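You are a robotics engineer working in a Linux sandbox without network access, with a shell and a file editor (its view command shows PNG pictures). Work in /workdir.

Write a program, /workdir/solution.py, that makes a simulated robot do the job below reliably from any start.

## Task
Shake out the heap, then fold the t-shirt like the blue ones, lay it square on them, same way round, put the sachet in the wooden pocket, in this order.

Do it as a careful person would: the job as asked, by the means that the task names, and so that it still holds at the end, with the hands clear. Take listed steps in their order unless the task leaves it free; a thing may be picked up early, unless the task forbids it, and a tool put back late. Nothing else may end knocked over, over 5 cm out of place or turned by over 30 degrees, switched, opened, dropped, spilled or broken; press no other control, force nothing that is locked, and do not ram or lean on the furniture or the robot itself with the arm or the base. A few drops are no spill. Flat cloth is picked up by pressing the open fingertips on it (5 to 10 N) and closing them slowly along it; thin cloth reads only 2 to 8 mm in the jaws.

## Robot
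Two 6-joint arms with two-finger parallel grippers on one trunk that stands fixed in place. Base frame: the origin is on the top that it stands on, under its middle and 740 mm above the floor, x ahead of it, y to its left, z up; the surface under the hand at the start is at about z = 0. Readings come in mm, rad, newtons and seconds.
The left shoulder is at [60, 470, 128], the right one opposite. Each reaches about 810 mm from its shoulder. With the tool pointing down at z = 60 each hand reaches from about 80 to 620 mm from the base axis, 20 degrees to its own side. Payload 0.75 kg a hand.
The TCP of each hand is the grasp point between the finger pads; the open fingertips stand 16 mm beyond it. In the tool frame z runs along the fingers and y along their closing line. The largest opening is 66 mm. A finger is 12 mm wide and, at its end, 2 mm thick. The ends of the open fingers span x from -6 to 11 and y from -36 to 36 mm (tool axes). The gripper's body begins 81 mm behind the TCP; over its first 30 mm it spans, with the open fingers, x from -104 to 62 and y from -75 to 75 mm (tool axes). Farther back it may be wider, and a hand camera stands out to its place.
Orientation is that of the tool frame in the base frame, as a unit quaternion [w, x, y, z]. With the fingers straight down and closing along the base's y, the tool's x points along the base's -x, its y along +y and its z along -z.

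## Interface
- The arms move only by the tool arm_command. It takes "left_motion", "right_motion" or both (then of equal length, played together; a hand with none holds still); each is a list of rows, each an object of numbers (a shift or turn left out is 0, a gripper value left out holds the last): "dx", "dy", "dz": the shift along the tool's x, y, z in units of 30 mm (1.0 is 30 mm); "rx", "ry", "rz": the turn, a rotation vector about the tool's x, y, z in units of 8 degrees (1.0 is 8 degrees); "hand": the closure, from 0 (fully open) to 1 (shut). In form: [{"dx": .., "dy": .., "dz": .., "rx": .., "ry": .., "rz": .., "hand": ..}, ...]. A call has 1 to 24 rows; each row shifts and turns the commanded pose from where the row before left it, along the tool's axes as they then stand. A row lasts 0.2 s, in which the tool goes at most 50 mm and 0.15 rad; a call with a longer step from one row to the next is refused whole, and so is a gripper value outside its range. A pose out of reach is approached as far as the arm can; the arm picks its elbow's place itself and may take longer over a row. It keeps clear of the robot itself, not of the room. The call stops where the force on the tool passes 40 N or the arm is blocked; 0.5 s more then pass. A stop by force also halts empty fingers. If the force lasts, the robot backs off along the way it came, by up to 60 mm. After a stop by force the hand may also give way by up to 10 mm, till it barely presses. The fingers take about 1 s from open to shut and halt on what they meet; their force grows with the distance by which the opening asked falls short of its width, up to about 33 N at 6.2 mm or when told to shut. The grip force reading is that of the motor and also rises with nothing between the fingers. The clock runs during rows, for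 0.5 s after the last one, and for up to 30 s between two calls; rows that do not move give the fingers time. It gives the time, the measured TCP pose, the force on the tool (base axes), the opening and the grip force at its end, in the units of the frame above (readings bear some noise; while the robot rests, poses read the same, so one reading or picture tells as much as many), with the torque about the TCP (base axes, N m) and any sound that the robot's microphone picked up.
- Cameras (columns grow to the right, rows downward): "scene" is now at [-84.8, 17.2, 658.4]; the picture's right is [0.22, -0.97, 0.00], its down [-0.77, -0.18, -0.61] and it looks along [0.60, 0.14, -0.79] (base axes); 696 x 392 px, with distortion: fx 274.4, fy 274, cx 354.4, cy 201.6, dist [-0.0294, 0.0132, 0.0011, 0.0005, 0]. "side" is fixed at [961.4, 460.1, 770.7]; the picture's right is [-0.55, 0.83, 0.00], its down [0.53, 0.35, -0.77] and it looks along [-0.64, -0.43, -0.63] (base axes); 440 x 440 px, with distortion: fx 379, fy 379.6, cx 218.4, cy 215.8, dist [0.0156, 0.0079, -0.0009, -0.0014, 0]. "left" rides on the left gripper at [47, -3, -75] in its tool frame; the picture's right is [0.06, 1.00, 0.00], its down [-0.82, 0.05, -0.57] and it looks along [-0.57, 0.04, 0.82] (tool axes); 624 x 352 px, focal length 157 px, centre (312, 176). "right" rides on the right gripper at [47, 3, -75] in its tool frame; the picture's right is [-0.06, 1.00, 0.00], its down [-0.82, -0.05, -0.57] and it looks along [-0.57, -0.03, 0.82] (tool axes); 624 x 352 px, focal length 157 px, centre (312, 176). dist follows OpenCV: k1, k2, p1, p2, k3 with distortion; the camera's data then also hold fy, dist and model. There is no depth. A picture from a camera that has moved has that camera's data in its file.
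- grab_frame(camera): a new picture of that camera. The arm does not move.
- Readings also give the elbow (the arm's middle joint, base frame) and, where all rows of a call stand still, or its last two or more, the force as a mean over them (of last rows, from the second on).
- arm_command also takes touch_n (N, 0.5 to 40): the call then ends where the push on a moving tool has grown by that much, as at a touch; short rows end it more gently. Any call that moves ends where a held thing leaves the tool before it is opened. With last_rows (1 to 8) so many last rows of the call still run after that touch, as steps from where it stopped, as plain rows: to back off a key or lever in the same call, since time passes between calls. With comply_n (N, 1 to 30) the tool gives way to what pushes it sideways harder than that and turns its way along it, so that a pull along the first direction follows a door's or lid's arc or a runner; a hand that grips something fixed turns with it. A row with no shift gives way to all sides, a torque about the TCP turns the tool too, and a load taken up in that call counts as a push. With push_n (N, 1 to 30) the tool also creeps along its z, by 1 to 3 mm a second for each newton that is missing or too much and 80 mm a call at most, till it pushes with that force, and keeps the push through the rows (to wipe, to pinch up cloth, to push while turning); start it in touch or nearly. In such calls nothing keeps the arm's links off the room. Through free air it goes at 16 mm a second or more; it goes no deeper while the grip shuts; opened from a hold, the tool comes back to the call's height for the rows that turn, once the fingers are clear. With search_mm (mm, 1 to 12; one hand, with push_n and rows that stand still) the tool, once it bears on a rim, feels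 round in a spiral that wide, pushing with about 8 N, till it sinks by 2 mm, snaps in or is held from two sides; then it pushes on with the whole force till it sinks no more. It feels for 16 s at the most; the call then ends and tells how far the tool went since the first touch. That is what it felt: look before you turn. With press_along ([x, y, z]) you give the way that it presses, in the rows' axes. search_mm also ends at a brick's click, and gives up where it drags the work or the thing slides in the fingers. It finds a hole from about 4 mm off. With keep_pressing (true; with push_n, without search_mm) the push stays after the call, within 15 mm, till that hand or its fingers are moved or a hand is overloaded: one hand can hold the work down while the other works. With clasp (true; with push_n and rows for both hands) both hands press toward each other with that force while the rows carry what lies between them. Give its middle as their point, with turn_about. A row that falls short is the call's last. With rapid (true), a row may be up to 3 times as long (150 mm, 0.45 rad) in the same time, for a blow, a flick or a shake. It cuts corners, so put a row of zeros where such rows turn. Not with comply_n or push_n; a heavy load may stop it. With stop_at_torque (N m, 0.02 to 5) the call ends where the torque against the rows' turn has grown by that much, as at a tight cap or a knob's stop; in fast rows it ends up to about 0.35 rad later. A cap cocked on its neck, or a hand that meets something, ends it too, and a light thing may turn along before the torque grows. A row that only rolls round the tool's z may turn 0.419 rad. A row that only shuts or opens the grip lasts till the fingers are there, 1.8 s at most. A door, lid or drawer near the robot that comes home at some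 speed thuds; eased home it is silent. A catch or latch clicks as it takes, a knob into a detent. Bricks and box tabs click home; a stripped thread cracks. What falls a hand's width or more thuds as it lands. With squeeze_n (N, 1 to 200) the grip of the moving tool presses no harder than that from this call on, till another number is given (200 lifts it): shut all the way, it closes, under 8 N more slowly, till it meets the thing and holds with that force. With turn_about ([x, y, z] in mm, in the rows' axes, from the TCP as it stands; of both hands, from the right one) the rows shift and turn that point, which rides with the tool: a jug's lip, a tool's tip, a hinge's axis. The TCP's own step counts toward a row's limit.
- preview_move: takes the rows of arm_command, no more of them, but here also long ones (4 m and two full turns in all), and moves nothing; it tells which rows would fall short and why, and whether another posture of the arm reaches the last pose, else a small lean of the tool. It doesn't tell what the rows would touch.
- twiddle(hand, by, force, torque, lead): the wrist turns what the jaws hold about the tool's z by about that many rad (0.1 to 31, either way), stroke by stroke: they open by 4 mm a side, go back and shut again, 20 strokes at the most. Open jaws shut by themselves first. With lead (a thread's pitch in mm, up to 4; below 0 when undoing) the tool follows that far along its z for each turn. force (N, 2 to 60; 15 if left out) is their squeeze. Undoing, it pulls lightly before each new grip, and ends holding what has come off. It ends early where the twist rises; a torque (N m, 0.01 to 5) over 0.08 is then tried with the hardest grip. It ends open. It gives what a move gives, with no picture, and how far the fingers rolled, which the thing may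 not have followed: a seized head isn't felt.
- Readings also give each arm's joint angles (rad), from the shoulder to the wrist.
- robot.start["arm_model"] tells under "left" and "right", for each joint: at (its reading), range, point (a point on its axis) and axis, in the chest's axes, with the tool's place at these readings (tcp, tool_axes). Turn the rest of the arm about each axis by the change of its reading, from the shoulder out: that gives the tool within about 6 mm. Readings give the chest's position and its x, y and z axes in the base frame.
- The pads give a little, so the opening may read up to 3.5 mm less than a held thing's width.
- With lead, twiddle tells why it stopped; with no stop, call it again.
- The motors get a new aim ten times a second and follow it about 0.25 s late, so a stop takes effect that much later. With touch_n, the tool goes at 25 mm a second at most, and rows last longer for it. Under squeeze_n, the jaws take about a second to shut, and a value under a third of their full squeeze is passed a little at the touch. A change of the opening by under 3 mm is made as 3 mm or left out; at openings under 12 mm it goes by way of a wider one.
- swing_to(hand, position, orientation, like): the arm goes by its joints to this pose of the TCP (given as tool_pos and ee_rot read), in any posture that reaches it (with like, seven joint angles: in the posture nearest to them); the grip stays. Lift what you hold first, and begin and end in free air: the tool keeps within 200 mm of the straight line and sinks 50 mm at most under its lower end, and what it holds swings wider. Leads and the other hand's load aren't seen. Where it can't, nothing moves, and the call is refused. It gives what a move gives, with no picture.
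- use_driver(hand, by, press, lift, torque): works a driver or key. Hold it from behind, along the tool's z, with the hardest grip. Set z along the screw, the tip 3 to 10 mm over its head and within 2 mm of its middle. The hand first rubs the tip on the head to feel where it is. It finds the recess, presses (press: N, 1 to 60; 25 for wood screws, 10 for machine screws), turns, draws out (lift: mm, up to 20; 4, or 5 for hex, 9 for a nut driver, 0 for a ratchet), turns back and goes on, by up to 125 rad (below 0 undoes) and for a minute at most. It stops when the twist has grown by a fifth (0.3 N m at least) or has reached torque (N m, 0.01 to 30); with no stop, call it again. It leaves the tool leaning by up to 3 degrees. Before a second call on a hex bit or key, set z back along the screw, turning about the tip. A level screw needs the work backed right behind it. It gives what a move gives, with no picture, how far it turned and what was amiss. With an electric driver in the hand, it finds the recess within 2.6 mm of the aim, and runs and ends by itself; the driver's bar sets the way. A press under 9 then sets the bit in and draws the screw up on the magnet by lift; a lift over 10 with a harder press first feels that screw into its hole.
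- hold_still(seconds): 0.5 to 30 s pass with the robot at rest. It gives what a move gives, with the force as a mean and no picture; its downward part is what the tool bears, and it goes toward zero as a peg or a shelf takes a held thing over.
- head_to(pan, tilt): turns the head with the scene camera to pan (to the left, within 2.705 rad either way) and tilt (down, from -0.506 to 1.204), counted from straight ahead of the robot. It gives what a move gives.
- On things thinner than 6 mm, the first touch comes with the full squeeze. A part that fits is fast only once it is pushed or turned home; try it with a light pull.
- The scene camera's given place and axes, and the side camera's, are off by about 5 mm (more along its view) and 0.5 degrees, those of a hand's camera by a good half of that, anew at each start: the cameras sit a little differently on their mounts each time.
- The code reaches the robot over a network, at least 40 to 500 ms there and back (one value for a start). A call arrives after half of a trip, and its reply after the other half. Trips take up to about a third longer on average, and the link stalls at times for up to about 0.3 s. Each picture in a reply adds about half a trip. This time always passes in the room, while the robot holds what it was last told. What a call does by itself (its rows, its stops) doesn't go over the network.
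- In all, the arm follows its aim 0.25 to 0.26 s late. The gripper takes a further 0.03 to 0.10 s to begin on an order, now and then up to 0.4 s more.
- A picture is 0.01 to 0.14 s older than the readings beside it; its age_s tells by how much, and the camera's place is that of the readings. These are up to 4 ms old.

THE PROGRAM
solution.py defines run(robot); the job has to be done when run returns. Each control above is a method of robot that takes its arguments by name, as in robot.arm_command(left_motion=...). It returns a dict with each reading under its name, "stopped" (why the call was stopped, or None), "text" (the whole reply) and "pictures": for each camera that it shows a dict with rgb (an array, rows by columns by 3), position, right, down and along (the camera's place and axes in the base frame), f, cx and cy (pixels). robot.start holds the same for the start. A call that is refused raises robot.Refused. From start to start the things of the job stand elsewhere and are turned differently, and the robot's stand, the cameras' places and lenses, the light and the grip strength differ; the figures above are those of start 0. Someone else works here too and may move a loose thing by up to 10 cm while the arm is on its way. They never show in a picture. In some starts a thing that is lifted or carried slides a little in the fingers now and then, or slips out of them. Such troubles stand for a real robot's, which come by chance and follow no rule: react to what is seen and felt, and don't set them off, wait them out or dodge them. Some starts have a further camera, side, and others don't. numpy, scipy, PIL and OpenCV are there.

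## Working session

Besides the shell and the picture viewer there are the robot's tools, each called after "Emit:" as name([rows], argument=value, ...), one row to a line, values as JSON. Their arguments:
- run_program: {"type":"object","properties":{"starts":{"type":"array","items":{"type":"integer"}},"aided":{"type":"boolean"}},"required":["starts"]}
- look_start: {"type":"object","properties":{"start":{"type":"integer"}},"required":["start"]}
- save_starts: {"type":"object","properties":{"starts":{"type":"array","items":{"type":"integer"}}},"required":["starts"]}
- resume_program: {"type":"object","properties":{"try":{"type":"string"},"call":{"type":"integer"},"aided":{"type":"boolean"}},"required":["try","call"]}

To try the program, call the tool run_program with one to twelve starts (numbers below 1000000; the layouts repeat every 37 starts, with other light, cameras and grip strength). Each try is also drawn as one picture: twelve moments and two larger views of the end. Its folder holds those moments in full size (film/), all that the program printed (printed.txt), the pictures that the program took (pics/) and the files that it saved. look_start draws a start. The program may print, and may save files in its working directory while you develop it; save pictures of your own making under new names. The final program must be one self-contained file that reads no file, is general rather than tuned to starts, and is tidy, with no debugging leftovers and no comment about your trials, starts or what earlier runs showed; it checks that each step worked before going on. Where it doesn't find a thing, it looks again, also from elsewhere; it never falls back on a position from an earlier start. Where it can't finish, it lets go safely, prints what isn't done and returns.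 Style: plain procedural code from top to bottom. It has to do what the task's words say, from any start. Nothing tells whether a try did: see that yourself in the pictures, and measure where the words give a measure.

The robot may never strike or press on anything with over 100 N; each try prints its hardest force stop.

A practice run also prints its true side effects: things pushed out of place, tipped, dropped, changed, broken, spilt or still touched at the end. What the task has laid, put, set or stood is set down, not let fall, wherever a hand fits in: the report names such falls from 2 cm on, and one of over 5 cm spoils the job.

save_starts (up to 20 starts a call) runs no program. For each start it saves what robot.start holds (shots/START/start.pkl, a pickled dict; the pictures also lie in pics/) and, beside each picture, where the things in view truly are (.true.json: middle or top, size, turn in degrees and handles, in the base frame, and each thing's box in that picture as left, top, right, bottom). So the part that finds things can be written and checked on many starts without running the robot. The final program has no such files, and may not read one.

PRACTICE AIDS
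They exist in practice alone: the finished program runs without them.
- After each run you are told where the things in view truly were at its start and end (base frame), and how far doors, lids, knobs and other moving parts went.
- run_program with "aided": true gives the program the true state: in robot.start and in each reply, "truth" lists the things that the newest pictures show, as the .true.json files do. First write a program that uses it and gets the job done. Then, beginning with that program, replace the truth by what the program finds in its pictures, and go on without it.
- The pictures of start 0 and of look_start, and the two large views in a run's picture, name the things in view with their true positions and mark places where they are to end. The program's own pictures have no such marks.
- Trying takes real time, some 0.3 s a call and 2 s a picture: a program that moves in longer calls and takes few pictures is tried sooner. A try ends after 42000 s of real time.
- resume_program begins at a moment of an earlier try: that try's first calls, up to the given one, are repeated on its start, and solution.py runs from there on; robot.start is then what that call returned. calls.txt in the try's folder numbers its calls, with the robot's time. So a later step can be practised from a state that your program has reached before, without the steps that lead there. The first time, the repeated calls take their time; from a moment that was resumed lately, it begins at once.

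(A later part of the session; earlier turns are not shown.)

Emit:
run_program(starts=[0,2,7,8,10,11,12,14,16,19,22,23], aided=true)

```text
start 0: the program ran to its end; ended at 186 s after 129 calls; force stops 0; side effects: linen board was pushed out of place; tee is still touched; picture: runs/020_start0/film.png
truly, at the start (base frame, mm): yellow t-shirt middle [409.0, 130.0, 32.0], its own corners (two of the hem, then the upper outer ends) [[487.0, 116.0, 1.0], [415.0, 125.0, 1.0], [383.0, 237.0, 1.0], [445.0, 42.0, 1.0]], the middle of its top edge [333.0, 171.0, 5.0], 21% lying open; sachet middle [519.0, -330.0, 11.0], turned -72.0 degrees; wooden pocket top [304.0, 418.0, 8.0], turned 77.0 degrees; folded blue t-shirt middle [477.0, 376.0, 39.0], turned 78.0 degrees; linen board middle [430.0, 389.0, 13.0], turned 77.0 degrees; folded blue t-shirt middle [477.0, 386.0, 18.0], turned 77.0 degrees
truly, at the end (base frame, mm): yellow t-shirt middle [420.0, 209.0, 93.0], its own corners (two of the hem, then the upper outer ends) [[320.0, 177.0, 148.0], [349.0, 243.0, 172.0], [390.0, 200.0, 63.0], [469.0, 171.0, 55.0]], the middle of its top edge [363.0, 232.0, 137.0], 24% lying open; sachet middle [519.0, -330.0, 11.0], turned -72.0 degrees; wooden pocket top [200.0, 245.0, 8.0], turned 77.0 degrees; folded blue t-shirt middle [373.0, 203.0, 39.0], turned 78.0 degrees; folded blue t-shirt middle [373.0, 212.0, 18.0], turned 76.0 degrees; linen board middle [326.0, 216.0, 13.0], turned 77.0 degrees

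start 2: the program ran to its end; ended at 187 s after 105 calls; force stops 0; side effects: linen board was pushed out of place; picture: runs/020_start2/film.png
truly, at the start (base frame, mm): yellow t-shirt middle [276.0, 66.0, 32.0], its own corners (two of the hem, then the upper outer ends) [[354.0, 81.0, 1.0], [283.0, 64.0, 1.0], [215.0, 158.0, 1.0], [340.0, -3.0, 1.0]], the middle of its top edge [190.0, 79.0, 5.0], 21% lying open; sachet middle [402.0, -389.0, 11.0], turned -117.0 degrees; wooden pocket top [234.0, 398.0, 8.0], turned 83.0 degrees; folded blue t-shirt middle [410.0, 374.0, 39.0], turned 84.0 degrees; linen board middle [362.0, 382.0, 13.0], turned 83.0 degrees; folded blue t-shirt middle [409.0, 384.0, 18.0], turned 83.0 degrees
truly, at the end (base frame, mm): yellow t-shirt middle [274.0, -64.0, 15.0], its own corners (two of the hem, then the upper outer ends) [[172.0, -91.0, 11.0], [187.0, -58.0, 9.0], [277.0, -75.0, 20.0], [276.0, -105.0, 20.0]], the middle of its top edge [177.0, -50.0, 18.0], 27% lying open; sachet middle [402.0, -389.0, 11.0], turned -117.0 degrees; wooden pocket top [165.0, 223.0, 8.0], turned 83.0 degrees; folded blue t-shirt middle [340.0, 198.0, 39.0], turned 83.0 degrees; linen board middle [293.0, 207.0, 13.0], turned 83.0 degrees; folded blue t-shirt middle [340.0, 209.0, 18.0], turned 82.0 degrees

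start 7: the program ran to its end; ended at 187 s after 120 calls; force stops 0; side effects: tee is still touched; picture: runs/020_start7/film.png
truly, at the start (base frame, mm): yellow t-shirt middle [367.0, 73.0, 32.0], its own corners (two of the hem, then the upper outer ends) [[445.0, 89.0, 1.0], [374.0, 71.0, 1.0], [305.0, 164.0, 1.0], [432.0, 5.0, 1.0]], the middle of its top edge [281.0, 85.0, 5.0], 20% lying open; sachet middle [453.0, -377.0, 11.0], turned 9.0 degrees; wooden pocket top [320.0, 319.0, 8.0], turned 102.0 degrees; linen board middle [446.0, 345.0, 13.0], turned 102.0 degrees; folded blue t-shirt middle [494.0, 353.0, 39.0], turned 102.0 degrees; folded blue t-shirt middle [490.0, 351.0, 18.0], turned 101.0 degrees
truly, at the end (base frame, mm): yellow t-shirt middle [416.0, -4.0, 14.0], its own corners (two of the hem, then the upper outer ends) [[340.0, 47.0, 1.0], [215.0, 38.0, 3.0], [518.0, -35.0, 5.0], [478.0, 14.0, 1.0]], the middle of its top edge [445.0, 1.0, 2.0], 31% lying open; sachet middle [453.0, -377.0, 11.0], turned 9.0 degrees; linen board middle [448.0, 346.0, 13.0], turned 100.0 degrees; folded blue t-shirt middle [496.0, 351.0, 39.0], turned 100.0 degrees; folded blue t-shirt middle [492.0, 350.0, 18.0], turned 99.0 degrees

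start 8: the program ran to its end; ended at 191 s after 119 calls; force stops 0; side effects: linen board was pushed out of place; picture: runs/020_start8/film.png
truly, at the start (base frame, mm): yellow t-shirt middle [403.0, 128.0, 32.0], its own corners (two of the hem, then the upper outer ends) [[483.0, 128.0, 1.0], [410.0, 124.0, 1.0], [360.0, 229.0, 1.0], [454.0, 48.0, 1.0]], the middle of its top edge [321.0, 155.0, 5.0], 20% lying open; sachet middle [525.0, -378.0, 11.0], turned -160.0 degrees; wooden pocket top [347.0, 401.0, 8.0], turned 97.0 degrees; linen board middle [475.0, 417.0, 13.0], turned 97.0 degrees; folded blue t-shirt middle [524.0, 421.0, 39.0], turned 98.0 degrees; folded blue t-shirt middle [519.0, 420.0, 18.0], turned 96.0 degrees
truly, at the end (base frame, mm): yellow t-shirt middle [294.0, -51.0, 13.0], its own corners (two of the hem, then the upper outer ends) [[194.0, -55.0, 16.0], [204.0, -30.0, 9.0], [305.0, -15.0, 9.0], [304.0, -145.0, 12.0]], the middle of its top edge [186.0, -42.0, 19.0], 31% lying open; sachet middle [525.0, -378.0, 11.0], turned -160.0 degrees; wooden pocket top [192.0, 230.0, 8.0], turned 81.0 degrees; linen board middle [319.0, 209.0, 13.0], turned 81.0 degrees; folded blue t-shirt middle [367.0, 198.0, 39.0], turned 81.0 degrees; folded blue t-shirt middle [366.0, 210.0, 18.0], turned 80.0 degrees

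start 10: the program ran to its end; ended at 186 s after 105 calls; force stops 0; side effects: linen board was pushed out of place; picture: runs/020_start10/film.png
truly, at the start (base frame, mm): yellow t-shirt middle [489.0, 73.0, 32.0], its own corners (two of the hem, then the upper outer ends) [[566.0, 91.0, 1.0], [496.0, 71.0, 1.0], [423.0, 162.0, 1.0], [556.0, 7.0, 1.0]], the middle of its top edge [402.0, 81.0, 5.0], 20% lying open; sachet middle [498.0, -373.0, 11.0], turned -15.0 degrees; wooden pocket top [318.0, 344.0, 8.0], turned 100.0 degrees; linen board middle [445.0, 367.0, 13.0], turned 100.0 degrees; folded blue t-shirt middle [493.0, 373.0, 39.0], turned 101.0 degrees; folded blue t-shirt middle [489.0, 371.0, 18.0], turned 100.0 degrees
truly, at the end (base frame, mm): yellow t-shirt middle [263.0, -46.0, 16.0], its own corners (two of the hem, then the upper outer ends) [[174.0, -78.0, 4.0], [170.0, -4.0, 10.0], [300.0, -17.0, 5.0], [255.0, -97.0, 9.0]], the middle of its top edge [143.0, -42.0, 2.0], 28% lying open; sachet middle [498.0, -373.0, 11.0], turned -15.0 degrees; wooden pocket top [168.0, 233.0, 8.0], turned 81.0 degrees; linen board middle [295.0, 211.0, 13.0], turned 81.0 degrees; folded blue t-shirt middle [343.0, 201.0, 39.0], turned 81.0 degrees; folded blue t-shirt middle [342.0, 213.0, 18.0], turned 80.0 degrees

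start 11: the program ran to its end; ended at 186 s after 115 calls; force stops 1, the hardest at 49 N; side effects: linen board was pushed out of place; tee is still touched; picture: runs/020_start11/film.png
truly, at the start (base frame, mm): yellow t-shirt middle [267.0, 68.0, 32.0], its own corners (two of the hem, then the upper outer ends) [[344.0, 86.0, 1.0], [274.0, 66.0, 1.0], [201.0, 157.0, 1.0], [334.0, 2.0, 1.0]], the middle of its top edge [180.0, 77.0, 5.0], 20% lying open; sachet middle [376.0, -385.0, 11.0], turned 93.0 degrees; wooden pocket top [221.0, 348.0, 8.0], turned 92.0 degrees; folded blue t-shirt middle [398.0, 350.0, 39.0], turned 92.0 degrees; linen board middle [350.0, 351.0, 13.0], turned 92.0 degrees; folded blue t-shirt middle [394.0, 354.0, 18.0], turned 91.0 degrees
truly, at the end (base frame, mm): yellow t-shirt middle [277.0, -62.0, 14.0], its own corners (two of the hem, then the upper outer ends) [[159.0, -96.0, 6.0], [173.0, -34.0, 10.0], [299.0, -69.0, 13.0], [315.0, -109.0, 21.0]], the middle of its top edge [177.0, -27.0, 21.0], 30% lying open; sachet middle [376.0, -385.0, 11.0], turned 93.0 degrees; wooden pocket top [197.0, 215.0, 8.0], turned 82.0 degrees; linen board middle [325.0, 197.0, 13.0], turned 82.0 degrees; folded blue t-shirt middle [373.0, 187.0, 39.0], turned 83.0 degrees; folded blue t-shirt middle [372.0, 198.0, 18.0], turned 81.0 degrees

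start 12: the program ran to its end; ended at 186 s after 96 calls; force stops 0; side effects: tee is still touched; picture: runs/020_start12/film.png
truly, at the start (base frame, mm): yellow t-shirt middle [335.0, -26.0, 32.0], its own corners (two of the hem, then the upper outer ends) [[408.0, 6.0, 1.0], [343.0, -27.0, 1.0], [255.0, 50.0, 1.0], [413.0, -79.0, 1.0]], the middle of its top edge [249.0, -33.0, 5.0], 21% lying open; sachet middle [413.0, -434.0, 11.0], turned 58.0 degrees; wooden pocket top [223.0, 294.0, 8.0], turned 94.0 degrees; folded blue t-shirt middle [400.0, 304.0, 39.0], turned 95.0 degrees; linen board middle [352.0, 303.0, 13.0], turned 94.0 degrees; folded blue t-shirt middle [396.0, 306.0, 18.0], turned 94.0 degrees
truly, at the end (base frame, mm): yellow t-shirt middle [340.0, -53.0, 8.0], its own corners (two of the hem, then the upper outer ends) [[131.0, -94.0, 14.0], [130.0, -32.0, 13.0], [430.0, -19.0, 20.0], [429.0, -41.0, 28.0]], the middle of its top edge [539.0, -52.0, 5.0], 54% lying open; sachet middle [413.0, -434.0, 11.0], turned 58.0 degrees; wooden pocket top [223.0, 294.0, 8.0], turned 94.0 degrees; folded blue t-shirt middle [400.0, 304.0, 39.0], turned 95.0 degrees; folded blue t-shirt middle [396.0, 306.0, 18.0], turned 94.0 degrees; linen board middle [352.0, 303.0, 13.0], turned 94.0 degrees

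start 14: the program ran to its end; ended at 186 s after 95 calls; force stops 0; side effects: linen board was pushed out of place; tee is still touched; picture: runs/020_start14/film.png
truly, at the start (base frame, mm): yellow t-shirt middle [418.0, -15.0, 32.0], its own corners (two of the hem, then the upper outer ends) [[494.0, 9.0, 1.0], [426.0, -17.0, 1.0], [347.0, 69.0, 1.0], [490.0, -76.0, 1.0]], the middle of its top edge [332.0, -13.0, 5.0], 20% lying open; sachet middle [408.0, -456.0, 11.0], turned 6.0 degrees; wooden pocket top [265.0, 319.0, 8.0], turned 83.0 degrees; folded blue t-shirt middle [441.0, 296.0, 39.0], turned 84.0 degrees; linen board middle [393.0, 304.0, 13.0], turned 83.0 degrees; folded blue t-shirt middle [440.0, 306.0, 18.0], turned 83.0 degrees
truly, at the end (base frame, mm): yellow t-shirt middle [286.0, -49.0, 13.0], its own corners (two of the hem, then the upper outer ends) [[182.0, -76.0, 9.0], [185.0, -40.0, 23.0], [286.0, -84.0, 23.0], [281.0, -24.0, 13.0]], the middle of its top edge [198.0, -31.0, 23.0], 27% lying open; sachet middle [408.0, -456.0, 11.0], turned 6.0 degrees; wooden pocket top [194.0, 238.0, 8.0], turned 77.0 degrees; linen board middle [320.0, 210.0, 13.0], turned 77.0 degrees; folded blue t-shirt middle [366.0, 197.0, 39.0], turned 78.0 degrees; folded blue t-shirt middle [366.0, 206.0, 18.0], turned 77.0 degrees

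start 16: the program ran to its end; ended at 186 s after 100 calls; force stops 1, the hardest at 44 N; side effects: linen board was pushed out of place; picture: runs/020_start16/film.png
truly, at the start (base frame, mm): yellow t-shirt middle [389.0, 2.0, 32.0], its own corners (two of the hem, then the upper outer ends) [[463.0, 30.0, 1.0], [396.0, 1.0, 1.0], [313.0, 82.0, 1.0], [464.0, -55.0, 1.0]], the middle of its top edge [302.0, -1.0, 5.0], 21% lying open; sachet middle [420.0, -461.0, 11.0], turned 85.0 degrees; wooden pocket top [233.0, 292.0, 8.0], turned 100.0 degrees; folded blue t-shirt middle [408.0, 321.0, 39.0], turned 101.0 degrees; linen board middle [359.0, 315.0, 13.0], turned 100.0 degrees; folded blue t-shirt middle [403.0, 320.0, 18.0], turned 100.0 degrees
truly, at the end (base frame, mm): yellow t-shirt middle [286.0, -51.0, 13.0], its own corners (two of the hem, then the upper outer ends) [[177.0, -83.0, 17.0], [171.0, -7.0, 11.0], [344.0, -26.0, 13.0], [309.0, -58.0, 7.0]], the middle of its top edge [186.0, -29.0, 10.0], 30% lying open; sachet middle [420.0, -461.0, 11.0], turned 85.0 degrees; wooden pocket top [194.0, 239.0, 8.0], turned 79.0 degrees; linen board middle [320.0, 214.0, 13.0], turned 79.0 degrees; folded blue t-shirt middle [367.0, 202.0, 39.0], turned 79.0 degrees; folded blue t-shirt middle [367.0, 212.0, 18.0], turned 78.0 degrees

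start 19: the program ran to its end; ended at 186 s after 92 calls; force stops 1, the hardest at 45 N; side effects: linen board was pushed out of place; tee is still touched; picture: runs/020_start19/film.png
truly, at the start (base frame, mm): yellow t-shirt middle [435.0, 59.0, 32.0], its own corners (two of the hem, then the upper outer ends) [[513.0, 51.0, 1.0], [441.0, 55.0, 1.0], [402.0, 165.0, 1.0], [476.0, -25.0, 1.0]], the middle of its top edge [355.0, 95.0, 5.0], 21% lying open; sachet middle [473.0, -426.0, 11.0], turned -128.0 degrees; wooden pocket top [288.0, 363.0, 8.0], turned 82.0 degrees; folded blue t-shirt middle [463.0, 336.0, 39.0], turned 83.0 degrees; linen board middle [415.0, 345.0, 13.0], turned 82.0 degrees; folded blue t-shirt middle [462.0, 347.0, 18.0], turned 81.0 degrees
truly, at the end (base frame, mm): yellow t-shirt middle [279.0, -70.0, 14.0], its own corners (two of the hem, then the upper outer ends) [[193.0, -53.0, 8.0], [185.0, -33.0, 15.0], [257.0, -80.0, 15.0], [285.0, -132.0, 18.0]], the middle of its top edge [169.0, -57.0, 13.0], 27% lying open; sachet middle [473.0, -426.0, 11.0], turned -128.0 degrees; wooden pocket top [200.0, 207.0, 8.0], turned 82.0 degrees; linen board middle [328.0, 190.0, 13.0], turned 82.0 degrees; folded blue t-shirt middle [375.0, 180.0, 39.0], turned 83.0 degrees; folded blue t-shirt middle [375.0, 191.0, 18.0], turned 81.0 degrees

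start 22: the program ran to its end; ended at 187 s after 123 calls; force stops 0; side effects: linen board was pushed out of place; picture: runs/020_start22/film.png
truly, at the start (base frame, mm): yellow t-shirt middle [425.0, 73.0, 32.0], its own corners (two of the hem, then the upper outer ends) [[501.0, 95.0, 1.0], [432.0, 71.0, 1.0], [356.0, 159.0, 1.0], [495.0, 10.0, 1.0]], the middle of its top edge [338.0, 77.0, 5.0], 20% lying open; sachet middle [461.0, -371.0, 11.0], turned 63.0 degrees; wooden pocket top [306.0, 363.0, 8.0], turned 101.0 degrees; linen board middle [432.0, 388.0, 13.0], turned 101.0 degrees; folded blue t-shirt middle [480.0, 395.0, 39.0], turned 102.0 degrees; folded blue t-shirt middle [476.0, 394.0, 18.0], turned 101.0 degrees
truly, at the end (base frame, mm): yellow t-shirt middle [287.0, -42.0, 14.0], its own corners (two of the hem, then the upper outer ends) [[177.0, -10.0, 6.0], [186.0, 33.0, 23.0], [287.0, -34.0, 21.0], [267.0, -77.0, 9.0]], the middle of its top edge [198.0, -54.0, 21.0], 32% lying open; sachet middle [461.0, -371.0, 11.0], turned 63.0 degrees; wooden pocket top [168.0, 238.0, 8.0], turned 81.0 degrees; linen board middle [296.0, 217.0, 13.0], turned 81.0 degrees; folded blue t-shirt middle [343.0, 207.0, 39.0], turned 81.0 degrees; folded blue t-shirt middle [343.0, 219.0, 18.0], turned 80.0 degrees

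start 23: the program ran to its end; ended at 186 s after 91 calls; force stops 1, the hardest at 51 N; side effects: none; picture: runs/020_start23/film.png
truly, at the start (base frame, mm): yellow t-shirt middle [288.0, 72.0, 32.0], its own corners (two of the hem, then the upper outer ends) [[366.0, 84.0, 1.0], [295.0, 69.0, 1.0], [230.0, 166.0, 1.0], [349.0, 1.0, 1.0]], the middle of its top edge [202.0, 88.0, 5.0], 21% lying open; sachet middle [414.0, -360.0, 11.0], turned -22.0 degrees; wooden pocket top [233.0, 380.0, 8.0], turned 92.0 degrees; folded blue t-shirt middle [410.0, 385.0, 39.0], turned 93.0 degrees; linen board middle [361.0, 385.0, 13.0], turned 92.0 degrees; folded blue t-shirt middle [405.0, 388.0, 18.0], turned 92.0 degrees
truly, at the end (base frame, mm): yellow t-shirt middle [276.0, -55.0, 13.0], its own corners (two of the hem, then the upper outer ends) [[167.0, -86.0, 16.0], [174.0, -24.0, 7.0], [294.0, -2.0, 13.0], [308.0, -182.0, 11.0]], the middle of its top edge [175.0, -20.0, 15.0], 33% lying open; sachet middle [414.0, -360.0, 11.0], turned -22.0 degrees; wooden pocket top [233.0, 380.0, 8.0], turned 92.0 degrees; linen board middle [361.0, 385.0, 13.0], turned 92.0 degrees; folded blue t-shirt middle [410.0, 385.0, 39.0], turned 93.0 degrees; folded blue t-shirt middle [405.0, 388.0, 18.0], turned 92.0 degrees; drying rod middle [235.0, 398.0, -356.0], turned 90.0 degrees; drying rod middle [235.0, 442.0, -356.0], turned 90.0 degrees; goods board middle [265.0, 230.0, -366.0], turned 90.0 degrees; stain soap carton middle [327.0, 188.0, -352.0], turned -180.0 degrees; drying rod middle [235.0, 486.0, -356.0], turned 90.0 degrees; rod board middle [235.0, 485.0, -363.0], turned 90.0 degrees; drying rod middle [235.0, 530.0,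 -356.0], turned 90.0 degrees
```

```bash
cd /workdir; for r in runs/020_*; do echo "#### $r"; grep -E "^layout|MISHAP|MISSED|AGAIN|STOPPED|on pile|hang |packet|shake out|behind|frame |sides" $r/log.txt | sed 's/np.float64//g; s/array//g' | cut -c1-170 | grep -v sides; done
```

```text
#### runs/020_start0
layout 0 {'HEM_GRIP': (17.0, 17.0, 45.0), 'FLAT_HANG': False, 'CUFF_SHIFT': 0.0, 'SHOULDER_ARC': 100.0, 'PACKET_PITCH': 30.0, 'LAY_SWEEP': 16.0}
== 3.1 shake out None hem 16.2 area 29328.0 print False
   frame [ 499.6  -33.7 -176.8] width 321 cover 0.803
== 28.5 shake out spread hem 1.4 area 111756.0 print True
   MISSED ['right']
   MISSED ['right']
   MISSED ['right']
   MISHAP RuntimeError: the fingers get no hold of the t-shirt
   frame [ 497.2  -41.3 -178.2] width 320 cover 0.792
== 55.2 shake out spread hem 4.6 area 112916.0 print True
   MISHAP RuntimeError: a hand lost what it held
   frame [131.5 -37.4  -1.5] width 310 cover 1.0
== 80.6 shake out spread hem 3.5 area 142800.0 print False
   MISSED ['right']
== 150.8 packet [216. 216.] [ 23. 243.]
   behind 0.0 w [3.7, 1.8] T -0.6
   behind 0.0 w [3.5, 1.8] T -4.0
   hang 198 collar 34 span 80 pile [371.9 195.6 -12.6]
#### runs/020_start10
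layout 10 {'HEM_GRIP': (17.0, 17.0, 45.0), 'FLAT_HANG': False, 'CUFF_SHIFT': 8.0, 'SHOULDER_ARC': 165.0, 'PACKET_PITCH': 22.0, 'LAY_SWEEP': 16.0}
== 3.3 shake out None hem 9.6 area 32608.0 print False
   MISSED ['left']
   frame [492.  -73.4 179.2] width 321 cover 0.825
== 40.3 shake out spread hem 1.8 area 112272.0 print False
   frame [ 1.134e+02 -5.640e+01 -1.000e-01] width 315 cover 1.0
== 68.5 shake out hem hem 3.0 area 148324.0 print False
   MISSED ['left']
   MISSED ['left']
== 163.8 packet [228. 232.] [ 22. 257.]
#### runs/020_start11
layout 11 {'HEM_GRIP': (15.0, 18.0, 72.0), 'FLAT_HANG': False, 'CUFF_SHIFT': 16.0, 'SHOULDER_ARC': 100.0, 'PACKET_PITCH': 22.0, 'LAY_SWEEP': 16.0}
== 3.2 shake out None hem 18.1 area 30008.0 print False
   MISSED ['right']
   frame [ 490.2  -58.5 -178.2] width 322 cover 0.786
== 37.8 shake out spread hem 1.6 area 110076.0 print False
   frame [122.5 -49.9  -2.7] width 314 cover 1.0
== 68.9 shake out hem hem 3.3 area 138764.0 print False
   STOPPED 77.1 stopped in row 2 (right hand): the force on the tool passed its limit at 49 N (the readings are from after the stop); the commanded pose is now the measur
   MISSED ['right']
== 144.6 packet [219. 225.] [ 29. 257.]
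   behind 0.0 w [1.7, 0.7] T 0.8
   SCOOP AGAIN
#### runs/020_start12
layout 12 {'HEM_GRIP': (17.0, 17.0, 45.0), 'FLAT_HANG': True, 'CUFF_SHIFT': 0.0, 'SHOULDER_ARC': 165.0, 'PACKET_PITCH': 30.0, 'LAY_SWEEP': 28.0}
== 3.4 shake out None hem 10.7 area 30548.0 print False
   MISSED ['right']
   frame [ 434.7 -108.5 -177.7] width 320 cover 0.729
== 45.8 shake out spread hem 1.2 area 100212.0 print False
   MISSED ['left']
   MISSED ['left']
   MISSED ['left']
   MISHAP RuntimeError: the fingers get no hold of the t-shirt
   frame [ 431.1 -110.4 -178.3] width 320 cover 0.708
== 79.5 shake out spread hem 4.3 area 101368.0 print False
   frame [120.5 -73.4   3.7] width 309 cover 1.0
== 109.7 shake out hem hem 2.6 area 136796.0 print False
   MISSED ['left']
   MISSED ['left']
    shirt, frame = fold_in_half(shirt, frame)
#### runs/020_start14
layout 14 {'HEM_GRIP': (15.0, 18.0, 72.0), 'FLAT_HANG': True, 'CUFF_SHIFT': 8.0, 'SHOULDER_ARC': 100.0, 'PACKET_PITCH': 30.0, 'LAY_SWEEP': 28.0}
== 3.3 shake out None hem 13.3 area 29400.0 print False
   frame [ 479.8  -45.8 -177.4] width 319 cover 0.766
== 35.6 shake out spread hem 1.7 area 104852.0 print False
   frame [123.2 -38.8  -1. ] width 311 cover 1.0
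== 68.8 shake out hem hem 3.8 area 146272.0 print False
   MISSED ['left']
== 158.1 packet [224. 228.] [ 28. 259.]
#### runs/020_start16
layout 16 {'HEM_GRIP': (17.0, 17.0, 45.0), 'FLAT_HANG': False, 'CUFF_SHIFT': 16.0, 'SHOULDER_ARC': 100.0, 'PACKET_PITCH': 30.0, 'LAY_SWEEP': 28.0}
== 3.5 shake out None hem 10.6 area 30144.0 print False
   frame [ 471.8  -38.7 -176.4] width 317 cover 0.768
== 37.4 shake out spread hem 2.0 area 106664.0 print True
   frame [137.5 -34.3  -2.6] width 313 cover 1.0
== 64.8 shake out hem hem 2.5 area 143968.0 print False
   MISHAP RuntimeError: the t-shirt is not where it was seen
   MISSED ['left']
== 158.2 packet [228. 232.] [ 21. 259.]
   STOPPED 183.6 stopped in row 1 (right hand): the force on the tool passed its limit at 44 N (the readings are from after the stop); the commanded pose is now the measu
#### runs/020_start19
layout 19 {'HEM_GRIP': (15.0, 18.0, 72.0), 'FLAT_HANG': False, 'CUFF_SHIFT': 0.0, 'SHOULDER_ARC': 165.0, 'PACKET_PITCH': 30.0, 'LAY_SWEEP': 28.0}
== 3.5 shake out None hem inf area 31584.0 print False
   frame [ 472.1  -31.3 -176.1] width 324 cover 0.763
== 38.8 shake out spread hem 1.7 area 109124.0 print False
   frame [124.8 -42.8  -3.1] width 316 cover 1.0
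== 72.7 shake out hem hem 1.8 area 145180.0 print False
== 154.8 packet [222. 224.] [ 34. 263.]
   STOPPED 182.3 stopped in row 2 (right hand): the force on the tool passed its limit at 45 N (the readings are from after the stop); the commanded pose is now the measu
#### runs/020_start2
layout 2 {'HEM_GRIP': (15.0, 18.0, 72.0), 'FLAT_HANG': False, 'CUFF_SHIFT': 8.0, 'SHOULDER_ARC': 165.0, 'PACKET_PITCH': 30.0, 'LAY_SWEEP': 16.0}
== 3.3 shake out None hem 18.7 area 30912.0 print False
   frame [505.6 -52.7 180.4] width 323 cover 0.799
== 33.2 shake out spread hem 1.8 area 111624.0 print True
   frame [125.8 -49.5   2.8] width 320 cover 1.0
== 61.5 shake out hem hem 2.3 area 148788.0 print False
   MISSED ['left']
== 147.8 packet [221. 220.] [ 31. 255.]
   behind 2076.0 w [1.7, 2.0] T -0.2
   SCOOP AGAIN
#### runs/020_start22
layout 22 {'HEM_GRIP': (17.0, 17.0, 45.0), 'FLAT_HANG': True, 'CUFF_SHIFT': 8.0, 'SHOULDER_ARC': 100.0, 'PACKET_PITCH': 22.0, 'LAY_SWEEP': 28.0}
== 3.4 shake out None hem 9.7 area 31452.0 print False
   frame [ 483.8  -44.5 -175.5] width 320 cover 0.72
== 29.0 shake out spread hem 1.6 area 100996.0 print False
   frame [131.3 -56.7   2.4] width 311 cover 1.0
== 52.5 shake out hem hem 2.4 area 142368.0 print False
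== 121.8 packet [225. 226.] [ 24. 255.]
   behind 2580.0 w [1.8, 2.2] T 0.2
   SCOOP AGAIN
   behind 2868.0 w [2.2, 2.9] T 0.6
   SCOOP AGAIN
   behind 1824.0 w [2.6, 2.9] T 0.8
   SCOOP AGAIN
#### runs/020_start23
layout 23 {'HEM_GRIP': (15.0, 18.0, 72.0), 'FLAT_HANG': True, 'CUFF_SHIFT': 16.0, 'SHOULDER_ARC': 165.0, 'PACKET_PITCH': 22.0, 'LAY_SWEEP': 28.0}
== 3.8 shake out None hem 18.6 area 28892.0 print False
   MISSED ['right']
   frame [ 467.3  -33.2 -176. ] width 316 cover 0.766
== 44.2 shake out spread hem 2.0 area 104656.0 print True
   frame [135.6 -41.1  -2.4] width 317 cover 1.0
== 80.6 shake out hem hem 2.6 area 140480.0 print False
   STOPPED 89.9 stopped in row 2 (right hand): the force on the tool passed its limit at 51 N (the readings are from after the stop); the commanded pose is now the measur
   MISSED ['left']
== 179.0 packet [217. 221.] [ 16. 237.]
#### runs/020_start7
layout 7 {'HEM_GRIP': (17.0, 17.0, 45.0), 'FLAT_HANG': True, 'CUFF_SHIFT': 16.0, 'SHOULDER_ARC': 100.0, 'PACKET_PITCH': 22.0, 'LAY_SWEEP': 16.0}
== 3.0 shake out None hem 9.2 area 30336.0 print False
   frame [490.9 -71.6 180.1] width 319 cover 0.784
== 27.6 shake out spread hem 2.0 area 108600.0 print True
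   frame [133.4 -58.2   1.3] width 310 cover 1.0
== 50.1 shake out hem hem 2.9 area 144632.0 print False
   MISSED ['left']
== 124.1 packet [218. 216.] [ 23. 246.]
   behind 0.0 w [2.0, 1.4] T 0.4
   MISHAP RuntimeError: a hand lost what it held
== 172.6 shake out None hem 10.9 area 46184.0 print False
   MISSED ['left']
    shirt, frame = shake_out()
#### runs/020_start8
layout 8 {'HEM_GRIP': (15.0, 18.0, 72.0), 'FLAT_HANG': True, 'CUFF_SHIFT': 0.0, 'SHOULDER_ARC': 165.0, 'PACKET_PITCH': 22.0, 'LAY_SWEEP': 16.0}
== 3.2 shake out None hem 12.9 area 30668.0 print False
   frame [ 474.4  -40.7 -173.6] width 318 cover 0.782
== 29.3 shake out spread hem 1.7 area 105620.0 print True
   frame [123.7 -52.   -2.5] width 315 cover 1.0
== 59.4 shake out hem hem 2.8 area 137904.0 print False
== 124.1 packet [219. 221.] [ 38. 261.]
   MISSED ['left']
   behind 7976.0 w [1.8, 3.4] T 0.0
   SCOOP AGAIN
   MISSED ['left']
   behind 6620.0 w [2.2, 2.5] T 0.6
   SCOOP AGAIN
```

```bash
cd /workdir; cat dev/lays.py; python3 dev/lays.py runs/020_*
```

```text
"""lays.py runs..: scene top views before / after each lay in the shake out"""
import sys,re,glob; sys.path.insert(0,'/workdir/dev'); sys.path.insert(0,'/workdir')
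from tv import *
import solution as m
m.log=lambda *a:None
rows=[]
for r in sys.argv[1:]:
    fs=sorted(glob.glob(r+'/pics/*_scene.png'))[1:]; cams=[load(f) for f in fs]; m.S['table']=m.find_table(cams[0]); row=[]
    for f,c in zip(fs,cams):
        sh=m.find_shirt(c)
        if sh is None: continue
        a=sh.sum()*4
        if a<70000 and not row: continue
        if row and (a<80000 or (m.find_hem(sh)[0]>6)): break
        im=top(c,5,(60,660),(-370,270),600/300)[:,:,::-1].copy(); cv2.putText(im,r[5:8]+':'+r.split('start')[-1]+f' {a//1000}',(4,16),0,0.55,(0,0,255),2); row.append(im)
    rows+=row
n=6
while len(rows)%n: rows.append(rows[0]*0)
cv2.imwrite('/workdir/view/m.png',np.vstack([np.hstack(rows[i:i+n]) for i in range(0,len(rows),n)]))
```

View /workdir/view/m.png

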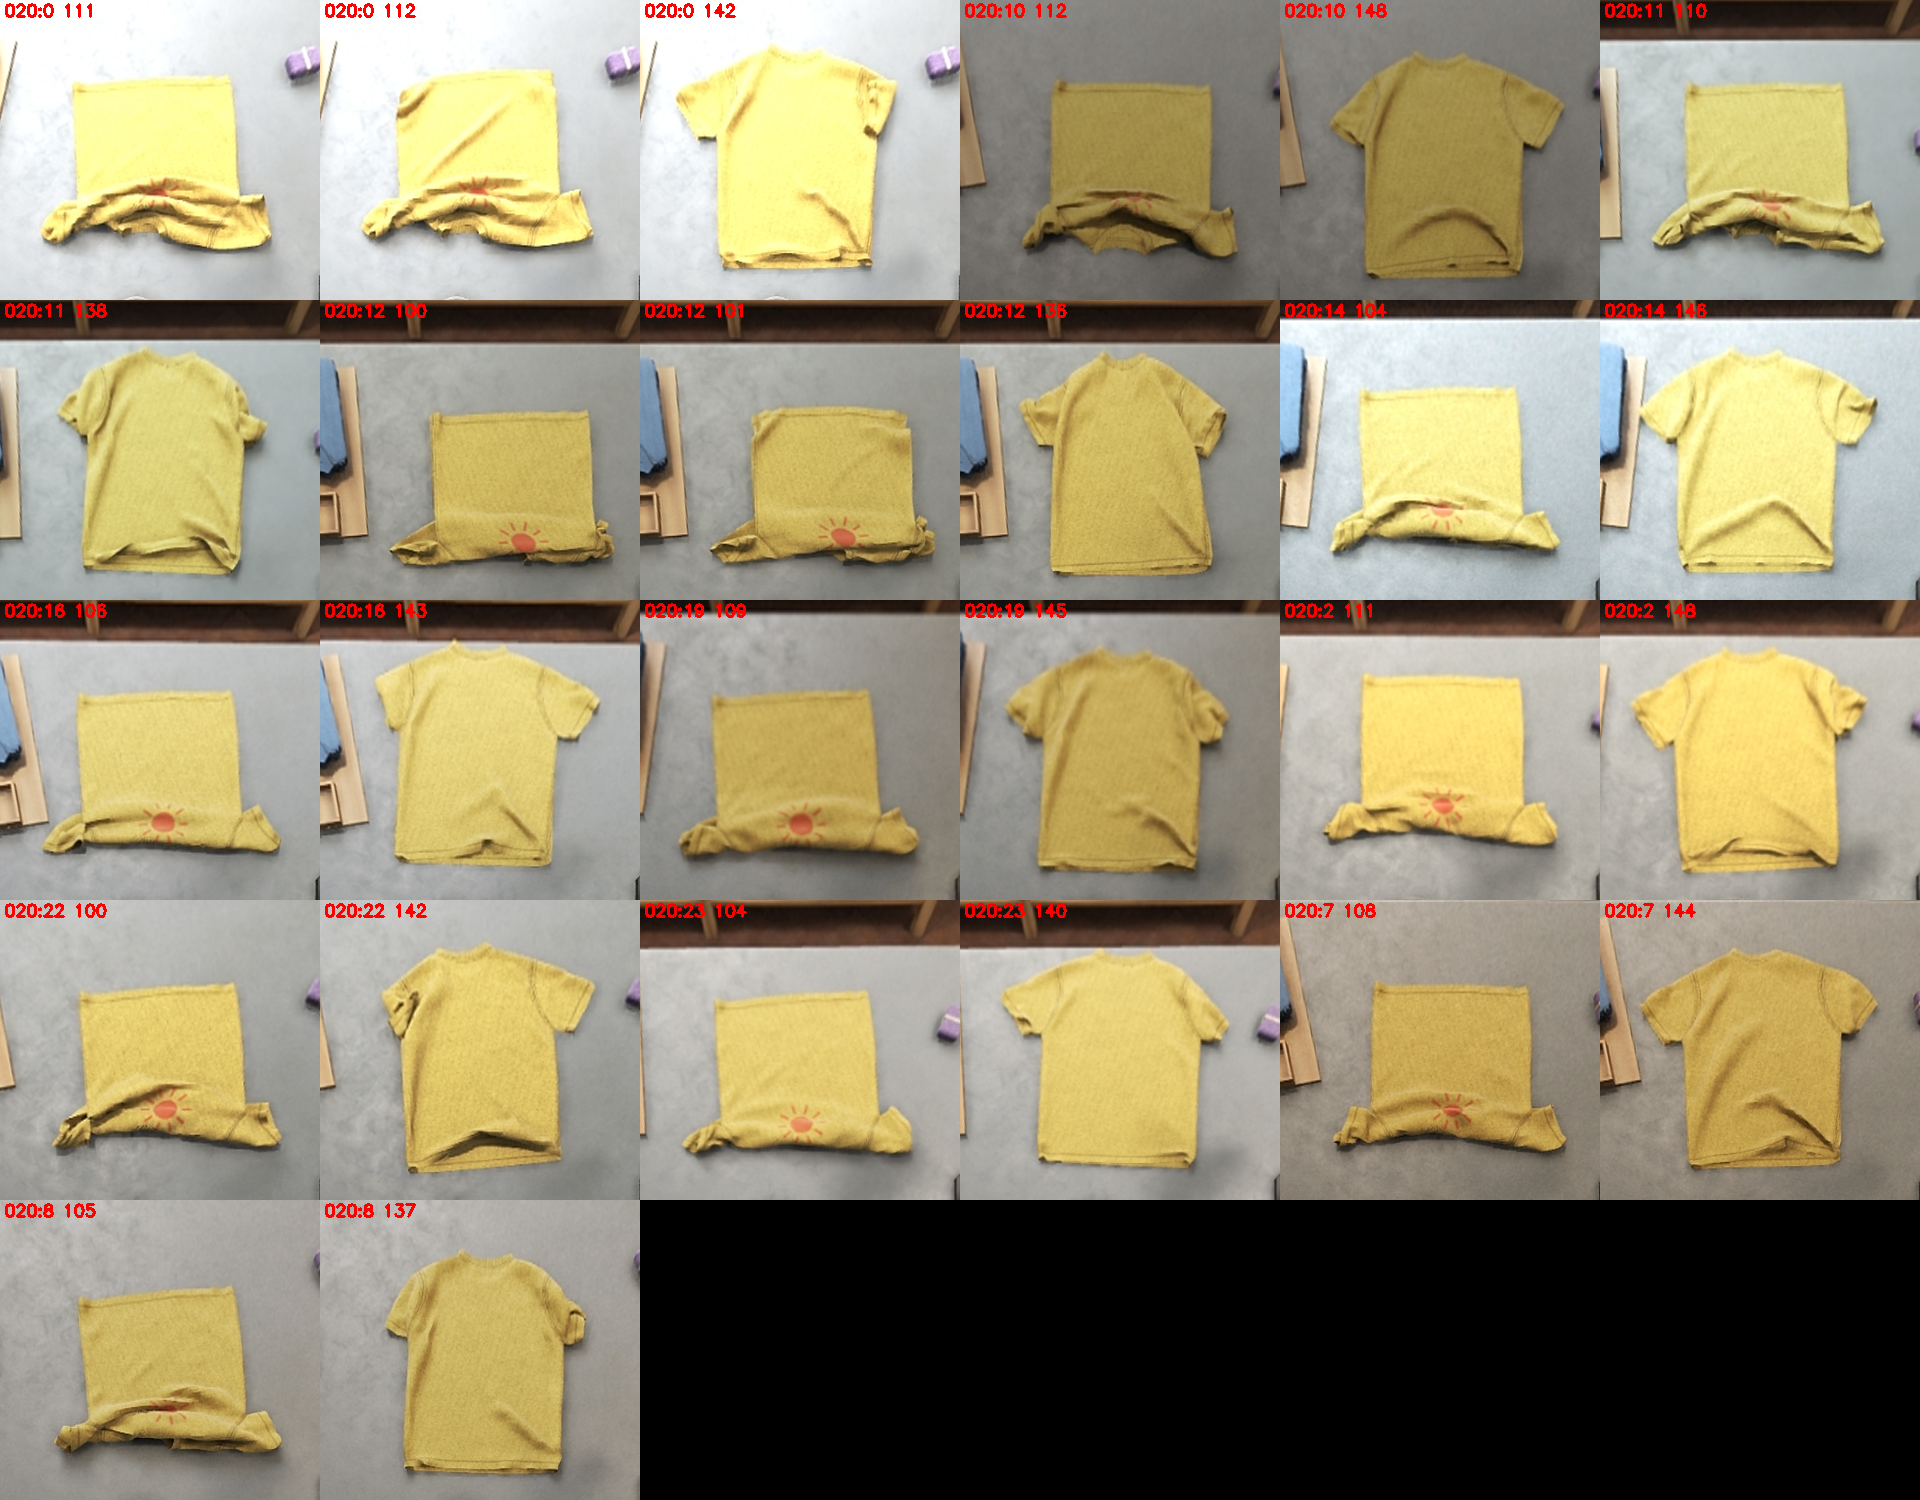

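```bash
cd /workdir; cat dev/strips.py | head -30; K=strip python3 dev/strips.py runs/020_*; cp view/m.png view/a.png; sed -n 1,75p runs/020_start23/log.txt | grep -v truth | sed 's/np.float64//g; s/array//g' | cut -c1-150; head -32 runs/020_start23/calls.txt | tr '\n' ';'
```

```text
"""strips.py runs..: flat shirt, after waist, strip, packet, in the strip's frame with guide lines"""
import sys,re,glob; sys.path.insert(0,'/workdir/dev'); sys.path.insert(0,'/workdir')
from tv import load
import numpy as np, cv2, os, solution as m
m.log=lambda *a:None
rows=[]
for r in sys.argv[1:]:
    L=open(r+'/log.txt').read(); g=re.findall(r'strip \[([^\]]*)\]',L)
    if not g: continue
    fr=np.array(g[-1].split(),float)
    fs=sorted(glob.glob(r+'/pics/*_scene.png'))[1:]; cams=[load(f) for f in fs]; m.S['table']=m.find_table(cams[0]); pick={}
    for f,c in zip(fs,cams):
        sh=m.find_shirt(c)
        if sh is None: continue
        P=m.to_frame(m.GRID[sh],fr); ln=np.ptp(P[:,0]); w=np.ptp(P[:,1]); w0=np.ptp(P[P[:,0]<80,1]) if (P[:,0]<80).any() else 0
        k='flat' if ln>390 and w0>270 else 'waist' if ln>390 and w>290 else 'strip' if ln>390 and w<290 else 'packet' if 190<ln<280 and w<250 and abs(P[:,0].max()-425)<25 else None
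        if k and not(k=='packet' and k in pick): pick[k]=c
    ims=[]
    for k in os.environ.get('K','strip,packet').split(','):
        u0=170 if k=='packet' else -20; W=250 if k in('flat','waist') else 135
        uu,vv=np.meshgrid(np.arange(450,u0,-1.),np.arange(W,-W,-1.),indexing='ij')
        if k not in pick: ims.append(np.zeros(uu.shape+(3,),np.uint8)); continue
        im=cv2.remap(pick[k]['rgb'],m.project(pick[k],m.on_level(m.place(np.stack([uu,vv],-1),fr),6)),None,cv2.INTER_CUBIC)[:,:,::-1].copy()
        for v in(-94,94): im[::4,W+v]=(255,0,0)
        cv2.putText(im,r.split('start')[-1],(4,16),0,0.55,(0,0,255),2); ims.append(im)
    w=max(i.shape[1] for i in ims); rows.append(np.vstack([np.pad(i,((0,0),(0,w-i.shape[1]),(0,0))) for i in ims]))
n=int(os.environ.get('N',6))
while len(rows)%n: rows.append(rows[0]*0)
cv2.imwrite('/workdir/view/m.png',np.vstack([np.hstack(rows[i:i+n]) for i in range(0,len(rows),n)]))
layout 23 {'HEM_GRIP': (15.0, 18.0, 72.0), 'FLAT_HANG': True, 'CUFF_SHIFT': 16.0, 'SHOULDER_ARC': 165.0, 'PACKET_PITCH': 22.0, 'LAY_SWEEP': 28.0}
== 3.8 shake out None hem 18.6 area 28892.0 print False
   place [165. -55.] room 83
   lag {'left': ([ 0.9, -1.8,  7.2]), 'right': ([-0.2,  2.5,  9.9])} F {'left': (2.1), 'right': (1.4)}
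[down] t=13.9
    l tip=[235.  164.2   6. ] err=[ 2.6 -4.9  9.1] F=[-0.2, -0.6, 8.1] w=36.2 g=0.1
    r tip=[362.3 -23.7   3.8] err=[0.9 4.  9.7] F=[-0.2, 0.7, 2.9] w=36.0 g=0.0
[down] t=15.2
    r tip=[363.9 -21.1   3.2] err=[ 2.5  6.6 20.5] F=[-3.1, -4.2, 12.0] w=36.0 g=0.1
[pinch] t=18.1
    l tip=[235.8 164.3   5.8] err=[ 3.4 -4.8  9.9] F=[-0.3, 0.2, 10.6] w=3.4 g=24.5
    r tip=[362.6 -18.8   3.2] err=[ 1.3  8.9 20.5] F=[-2.2, -2.0, 12.1] w=0.0 g=19.3
   MISSED ['right']
   lag {'right': ([0.8, 3.4, 9.3])} F {'right': (1.3)}
[down] t=23.8
    r tip=[361.7 -27.3   4.1] err=[1.3 3.3 9.9] F=[0.0, 1.3, 3.3] w=36.0 g=0.4
[down] t=25.1
    r tip=[364.  -23.8   3.2] err=[ 3.7  6.8 20. ] F=[-0.3, -0.6, 11.2] w=36.0 g=0.0
[pinch] t=27.9
    r tip=[363.9 -21.6   3.2] err=[ 3.6  9.1 20. ] F=[-0.8, 1.3, 13.8] w=2.6 g=25.1
   frame [ 467.3  -33.2 -176. ] width 316 cover 0.766
== 44.2 shake out spread hem 2.0 area 104656.0 print True
   place [120. -55.] room 28
   match left [10.  0.] miss 0.01
   edge left 1.0
   edge left None
   match right [  4. -18.] miss 0.004
   edge right 5.0
   edge right None
   lag {'left': ([-2.2,  0.6,  3.2]), 'right': ([-0.1,  2.6,  7.1])} F {'left': (1.0), 'right': (1.8)}
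[down] t=52.1
    l tip=[459.8 110.7   5.9] err=[ 1.1 -3.5  9.4] F=[0.7, -1.0, 2.4] w=28.2 g=0.0
    r tip=[ 469.6 -199.1    1.8] err=[1.1 4.  8.7] F=[-1.3, 0.1, 7.1] w=28.3 g=0.0
[down] t=53.9
    l tip=[460.  110.9   2.8] err=[ 1.3 -3.3 17.8] F=[-7.8, 5.3, 22.1] w=28.5 g=1.9
[pinch] t=62.0
    l tip=[461.6  99.3   3.7] err=[ 6.7 -0.  15.7] F=[-3.2, 5.8, 9.0] w=3.4 g=8.9
    r tip=[ 467.5 -188.7    2.3] err=[ 4.6  0.3 11.2] F=[-2.5, -4.3, 6.9] w=1.8 g=25.5
   hem span 147 of 150
   tension -0.8500000000000001
   frame [135.6 -41.1  -2.4] width 317 cover 1.0
== 80.6 shake out hem hem 2.6 area 140480.0 print False
== 80.6 sides waist {'left': ([ 55., 160.]), 'right': ([ 55., 159.])}
   match left [4. 0.] miss 0.01
   edge left -1.0
   match right [ -2. -16.] miss 0.007
   edge right 1.0
   lag {'left': ([ 2.6, -2.3,  8.6]), 'right': ([2.3, 2.7, 5.8])} F {'left': (3.2), 'right': (2.3)}
[down] t=88.5
    l tip=[200.8 113.5   0.7] err=[ 3.  -1.8  9.9] F=[1.3, 1.0, 12.0] w=24.3 g=0.7
    r tip=[ 182.  -216.     2.6] err=[3.  3.7 8.5] F=[-1.7, -5.0, 20.2] w=25.0 g=2.1
   STOPPED 89.9 stopped in row 2 (right hand): the force on the tool passed its limit at 51 N (the readings are from after the stop); the commanded po
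[pinch] t=91.2
    l tip=[200.8 113.2   1.1] err=[ 0.  -0.1  0.1] F=[1.4, -1.3, 3.2] w=1.9 g=24.8
    r tip=[ 182.  -218.7    2.6] err=[0.4 0.3 0.4] F=[-0.5, 1.5, 2.3] w=2.1 g=24.9
   fold left [ 55. 143.] [ 55. 143.] 35
   fold right [ 55. 144.] [ 55. 144.] 34
== 107.4 sides waist {'left': ([55., 88.]), 'right': ([55., 97.])}
== 107.4 sides cuff {'left': ([262., 215.]), 'right': ([248., 189.])}
   match left [ 8. -2.] miss 0.02
   edge left -4.0
   match right [ -2. -12.] miss 0.033
   edge right -10.0
   lag {'left': ([ 1.8, -2. ,  8.1]), 'right': ([1.4, 1.1, 4.1])} F {'left': (2.5), 'right': (1.7)}
[down] t=115.0
    l tip=[412.6 152.1   1. ] err=[ 1.2 -3.3 11.2] F=[0.0, 1.7, 19.1] w=27.4 g=0.9
    r tip=[ 373.3 -237.8    1.8] err=[1.6 1.6 7.3] F=[-2.0, -0.4, 17.5] w=27.4 g=0.9
[pinch] t=123.2
    l tip=[413.7 140.1   1.5] err=[ 2.9 -0.8 11. ] F=[-3.8, 5.6, 8.8] w=2.6 g=5.8
1 2.3 s arm_command;2 3.8 s head_to;3 4.1 s grab_frame;4 5.2 s grab_frame;5 6.0 s grab_frame;6 8.9 s arm_command;7 9.3 s grab_frame;8 10.0 s grab_frame;9 12.0 s arm_command;10 13.9 s arm_command;11 15.2 s arm_command;12 18.1 s arm_command;13 19.7 s arm_command;14 20.1 s grab_frame;15 22.1 s arm_command;16 23.8 s arm_command;17 25.1 s arm_command;18 27.9 s arm_command;19 31.6 s arm_command;20 32.7 s arm_command;21 33.9 s arm_command;22 36.4 s arm_command;23 40.9 s arm_command;24 44.2 s arm_command;25 44.6 s grab_frame;26 47.4 s arm_command;27 47.8 s grab_frame;28 48.5 s grab_frame;29 50.4 s arm_command;30 52.1 s arm_command;31 53.9 s arm_command;32 60.9 s arm_command;
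```

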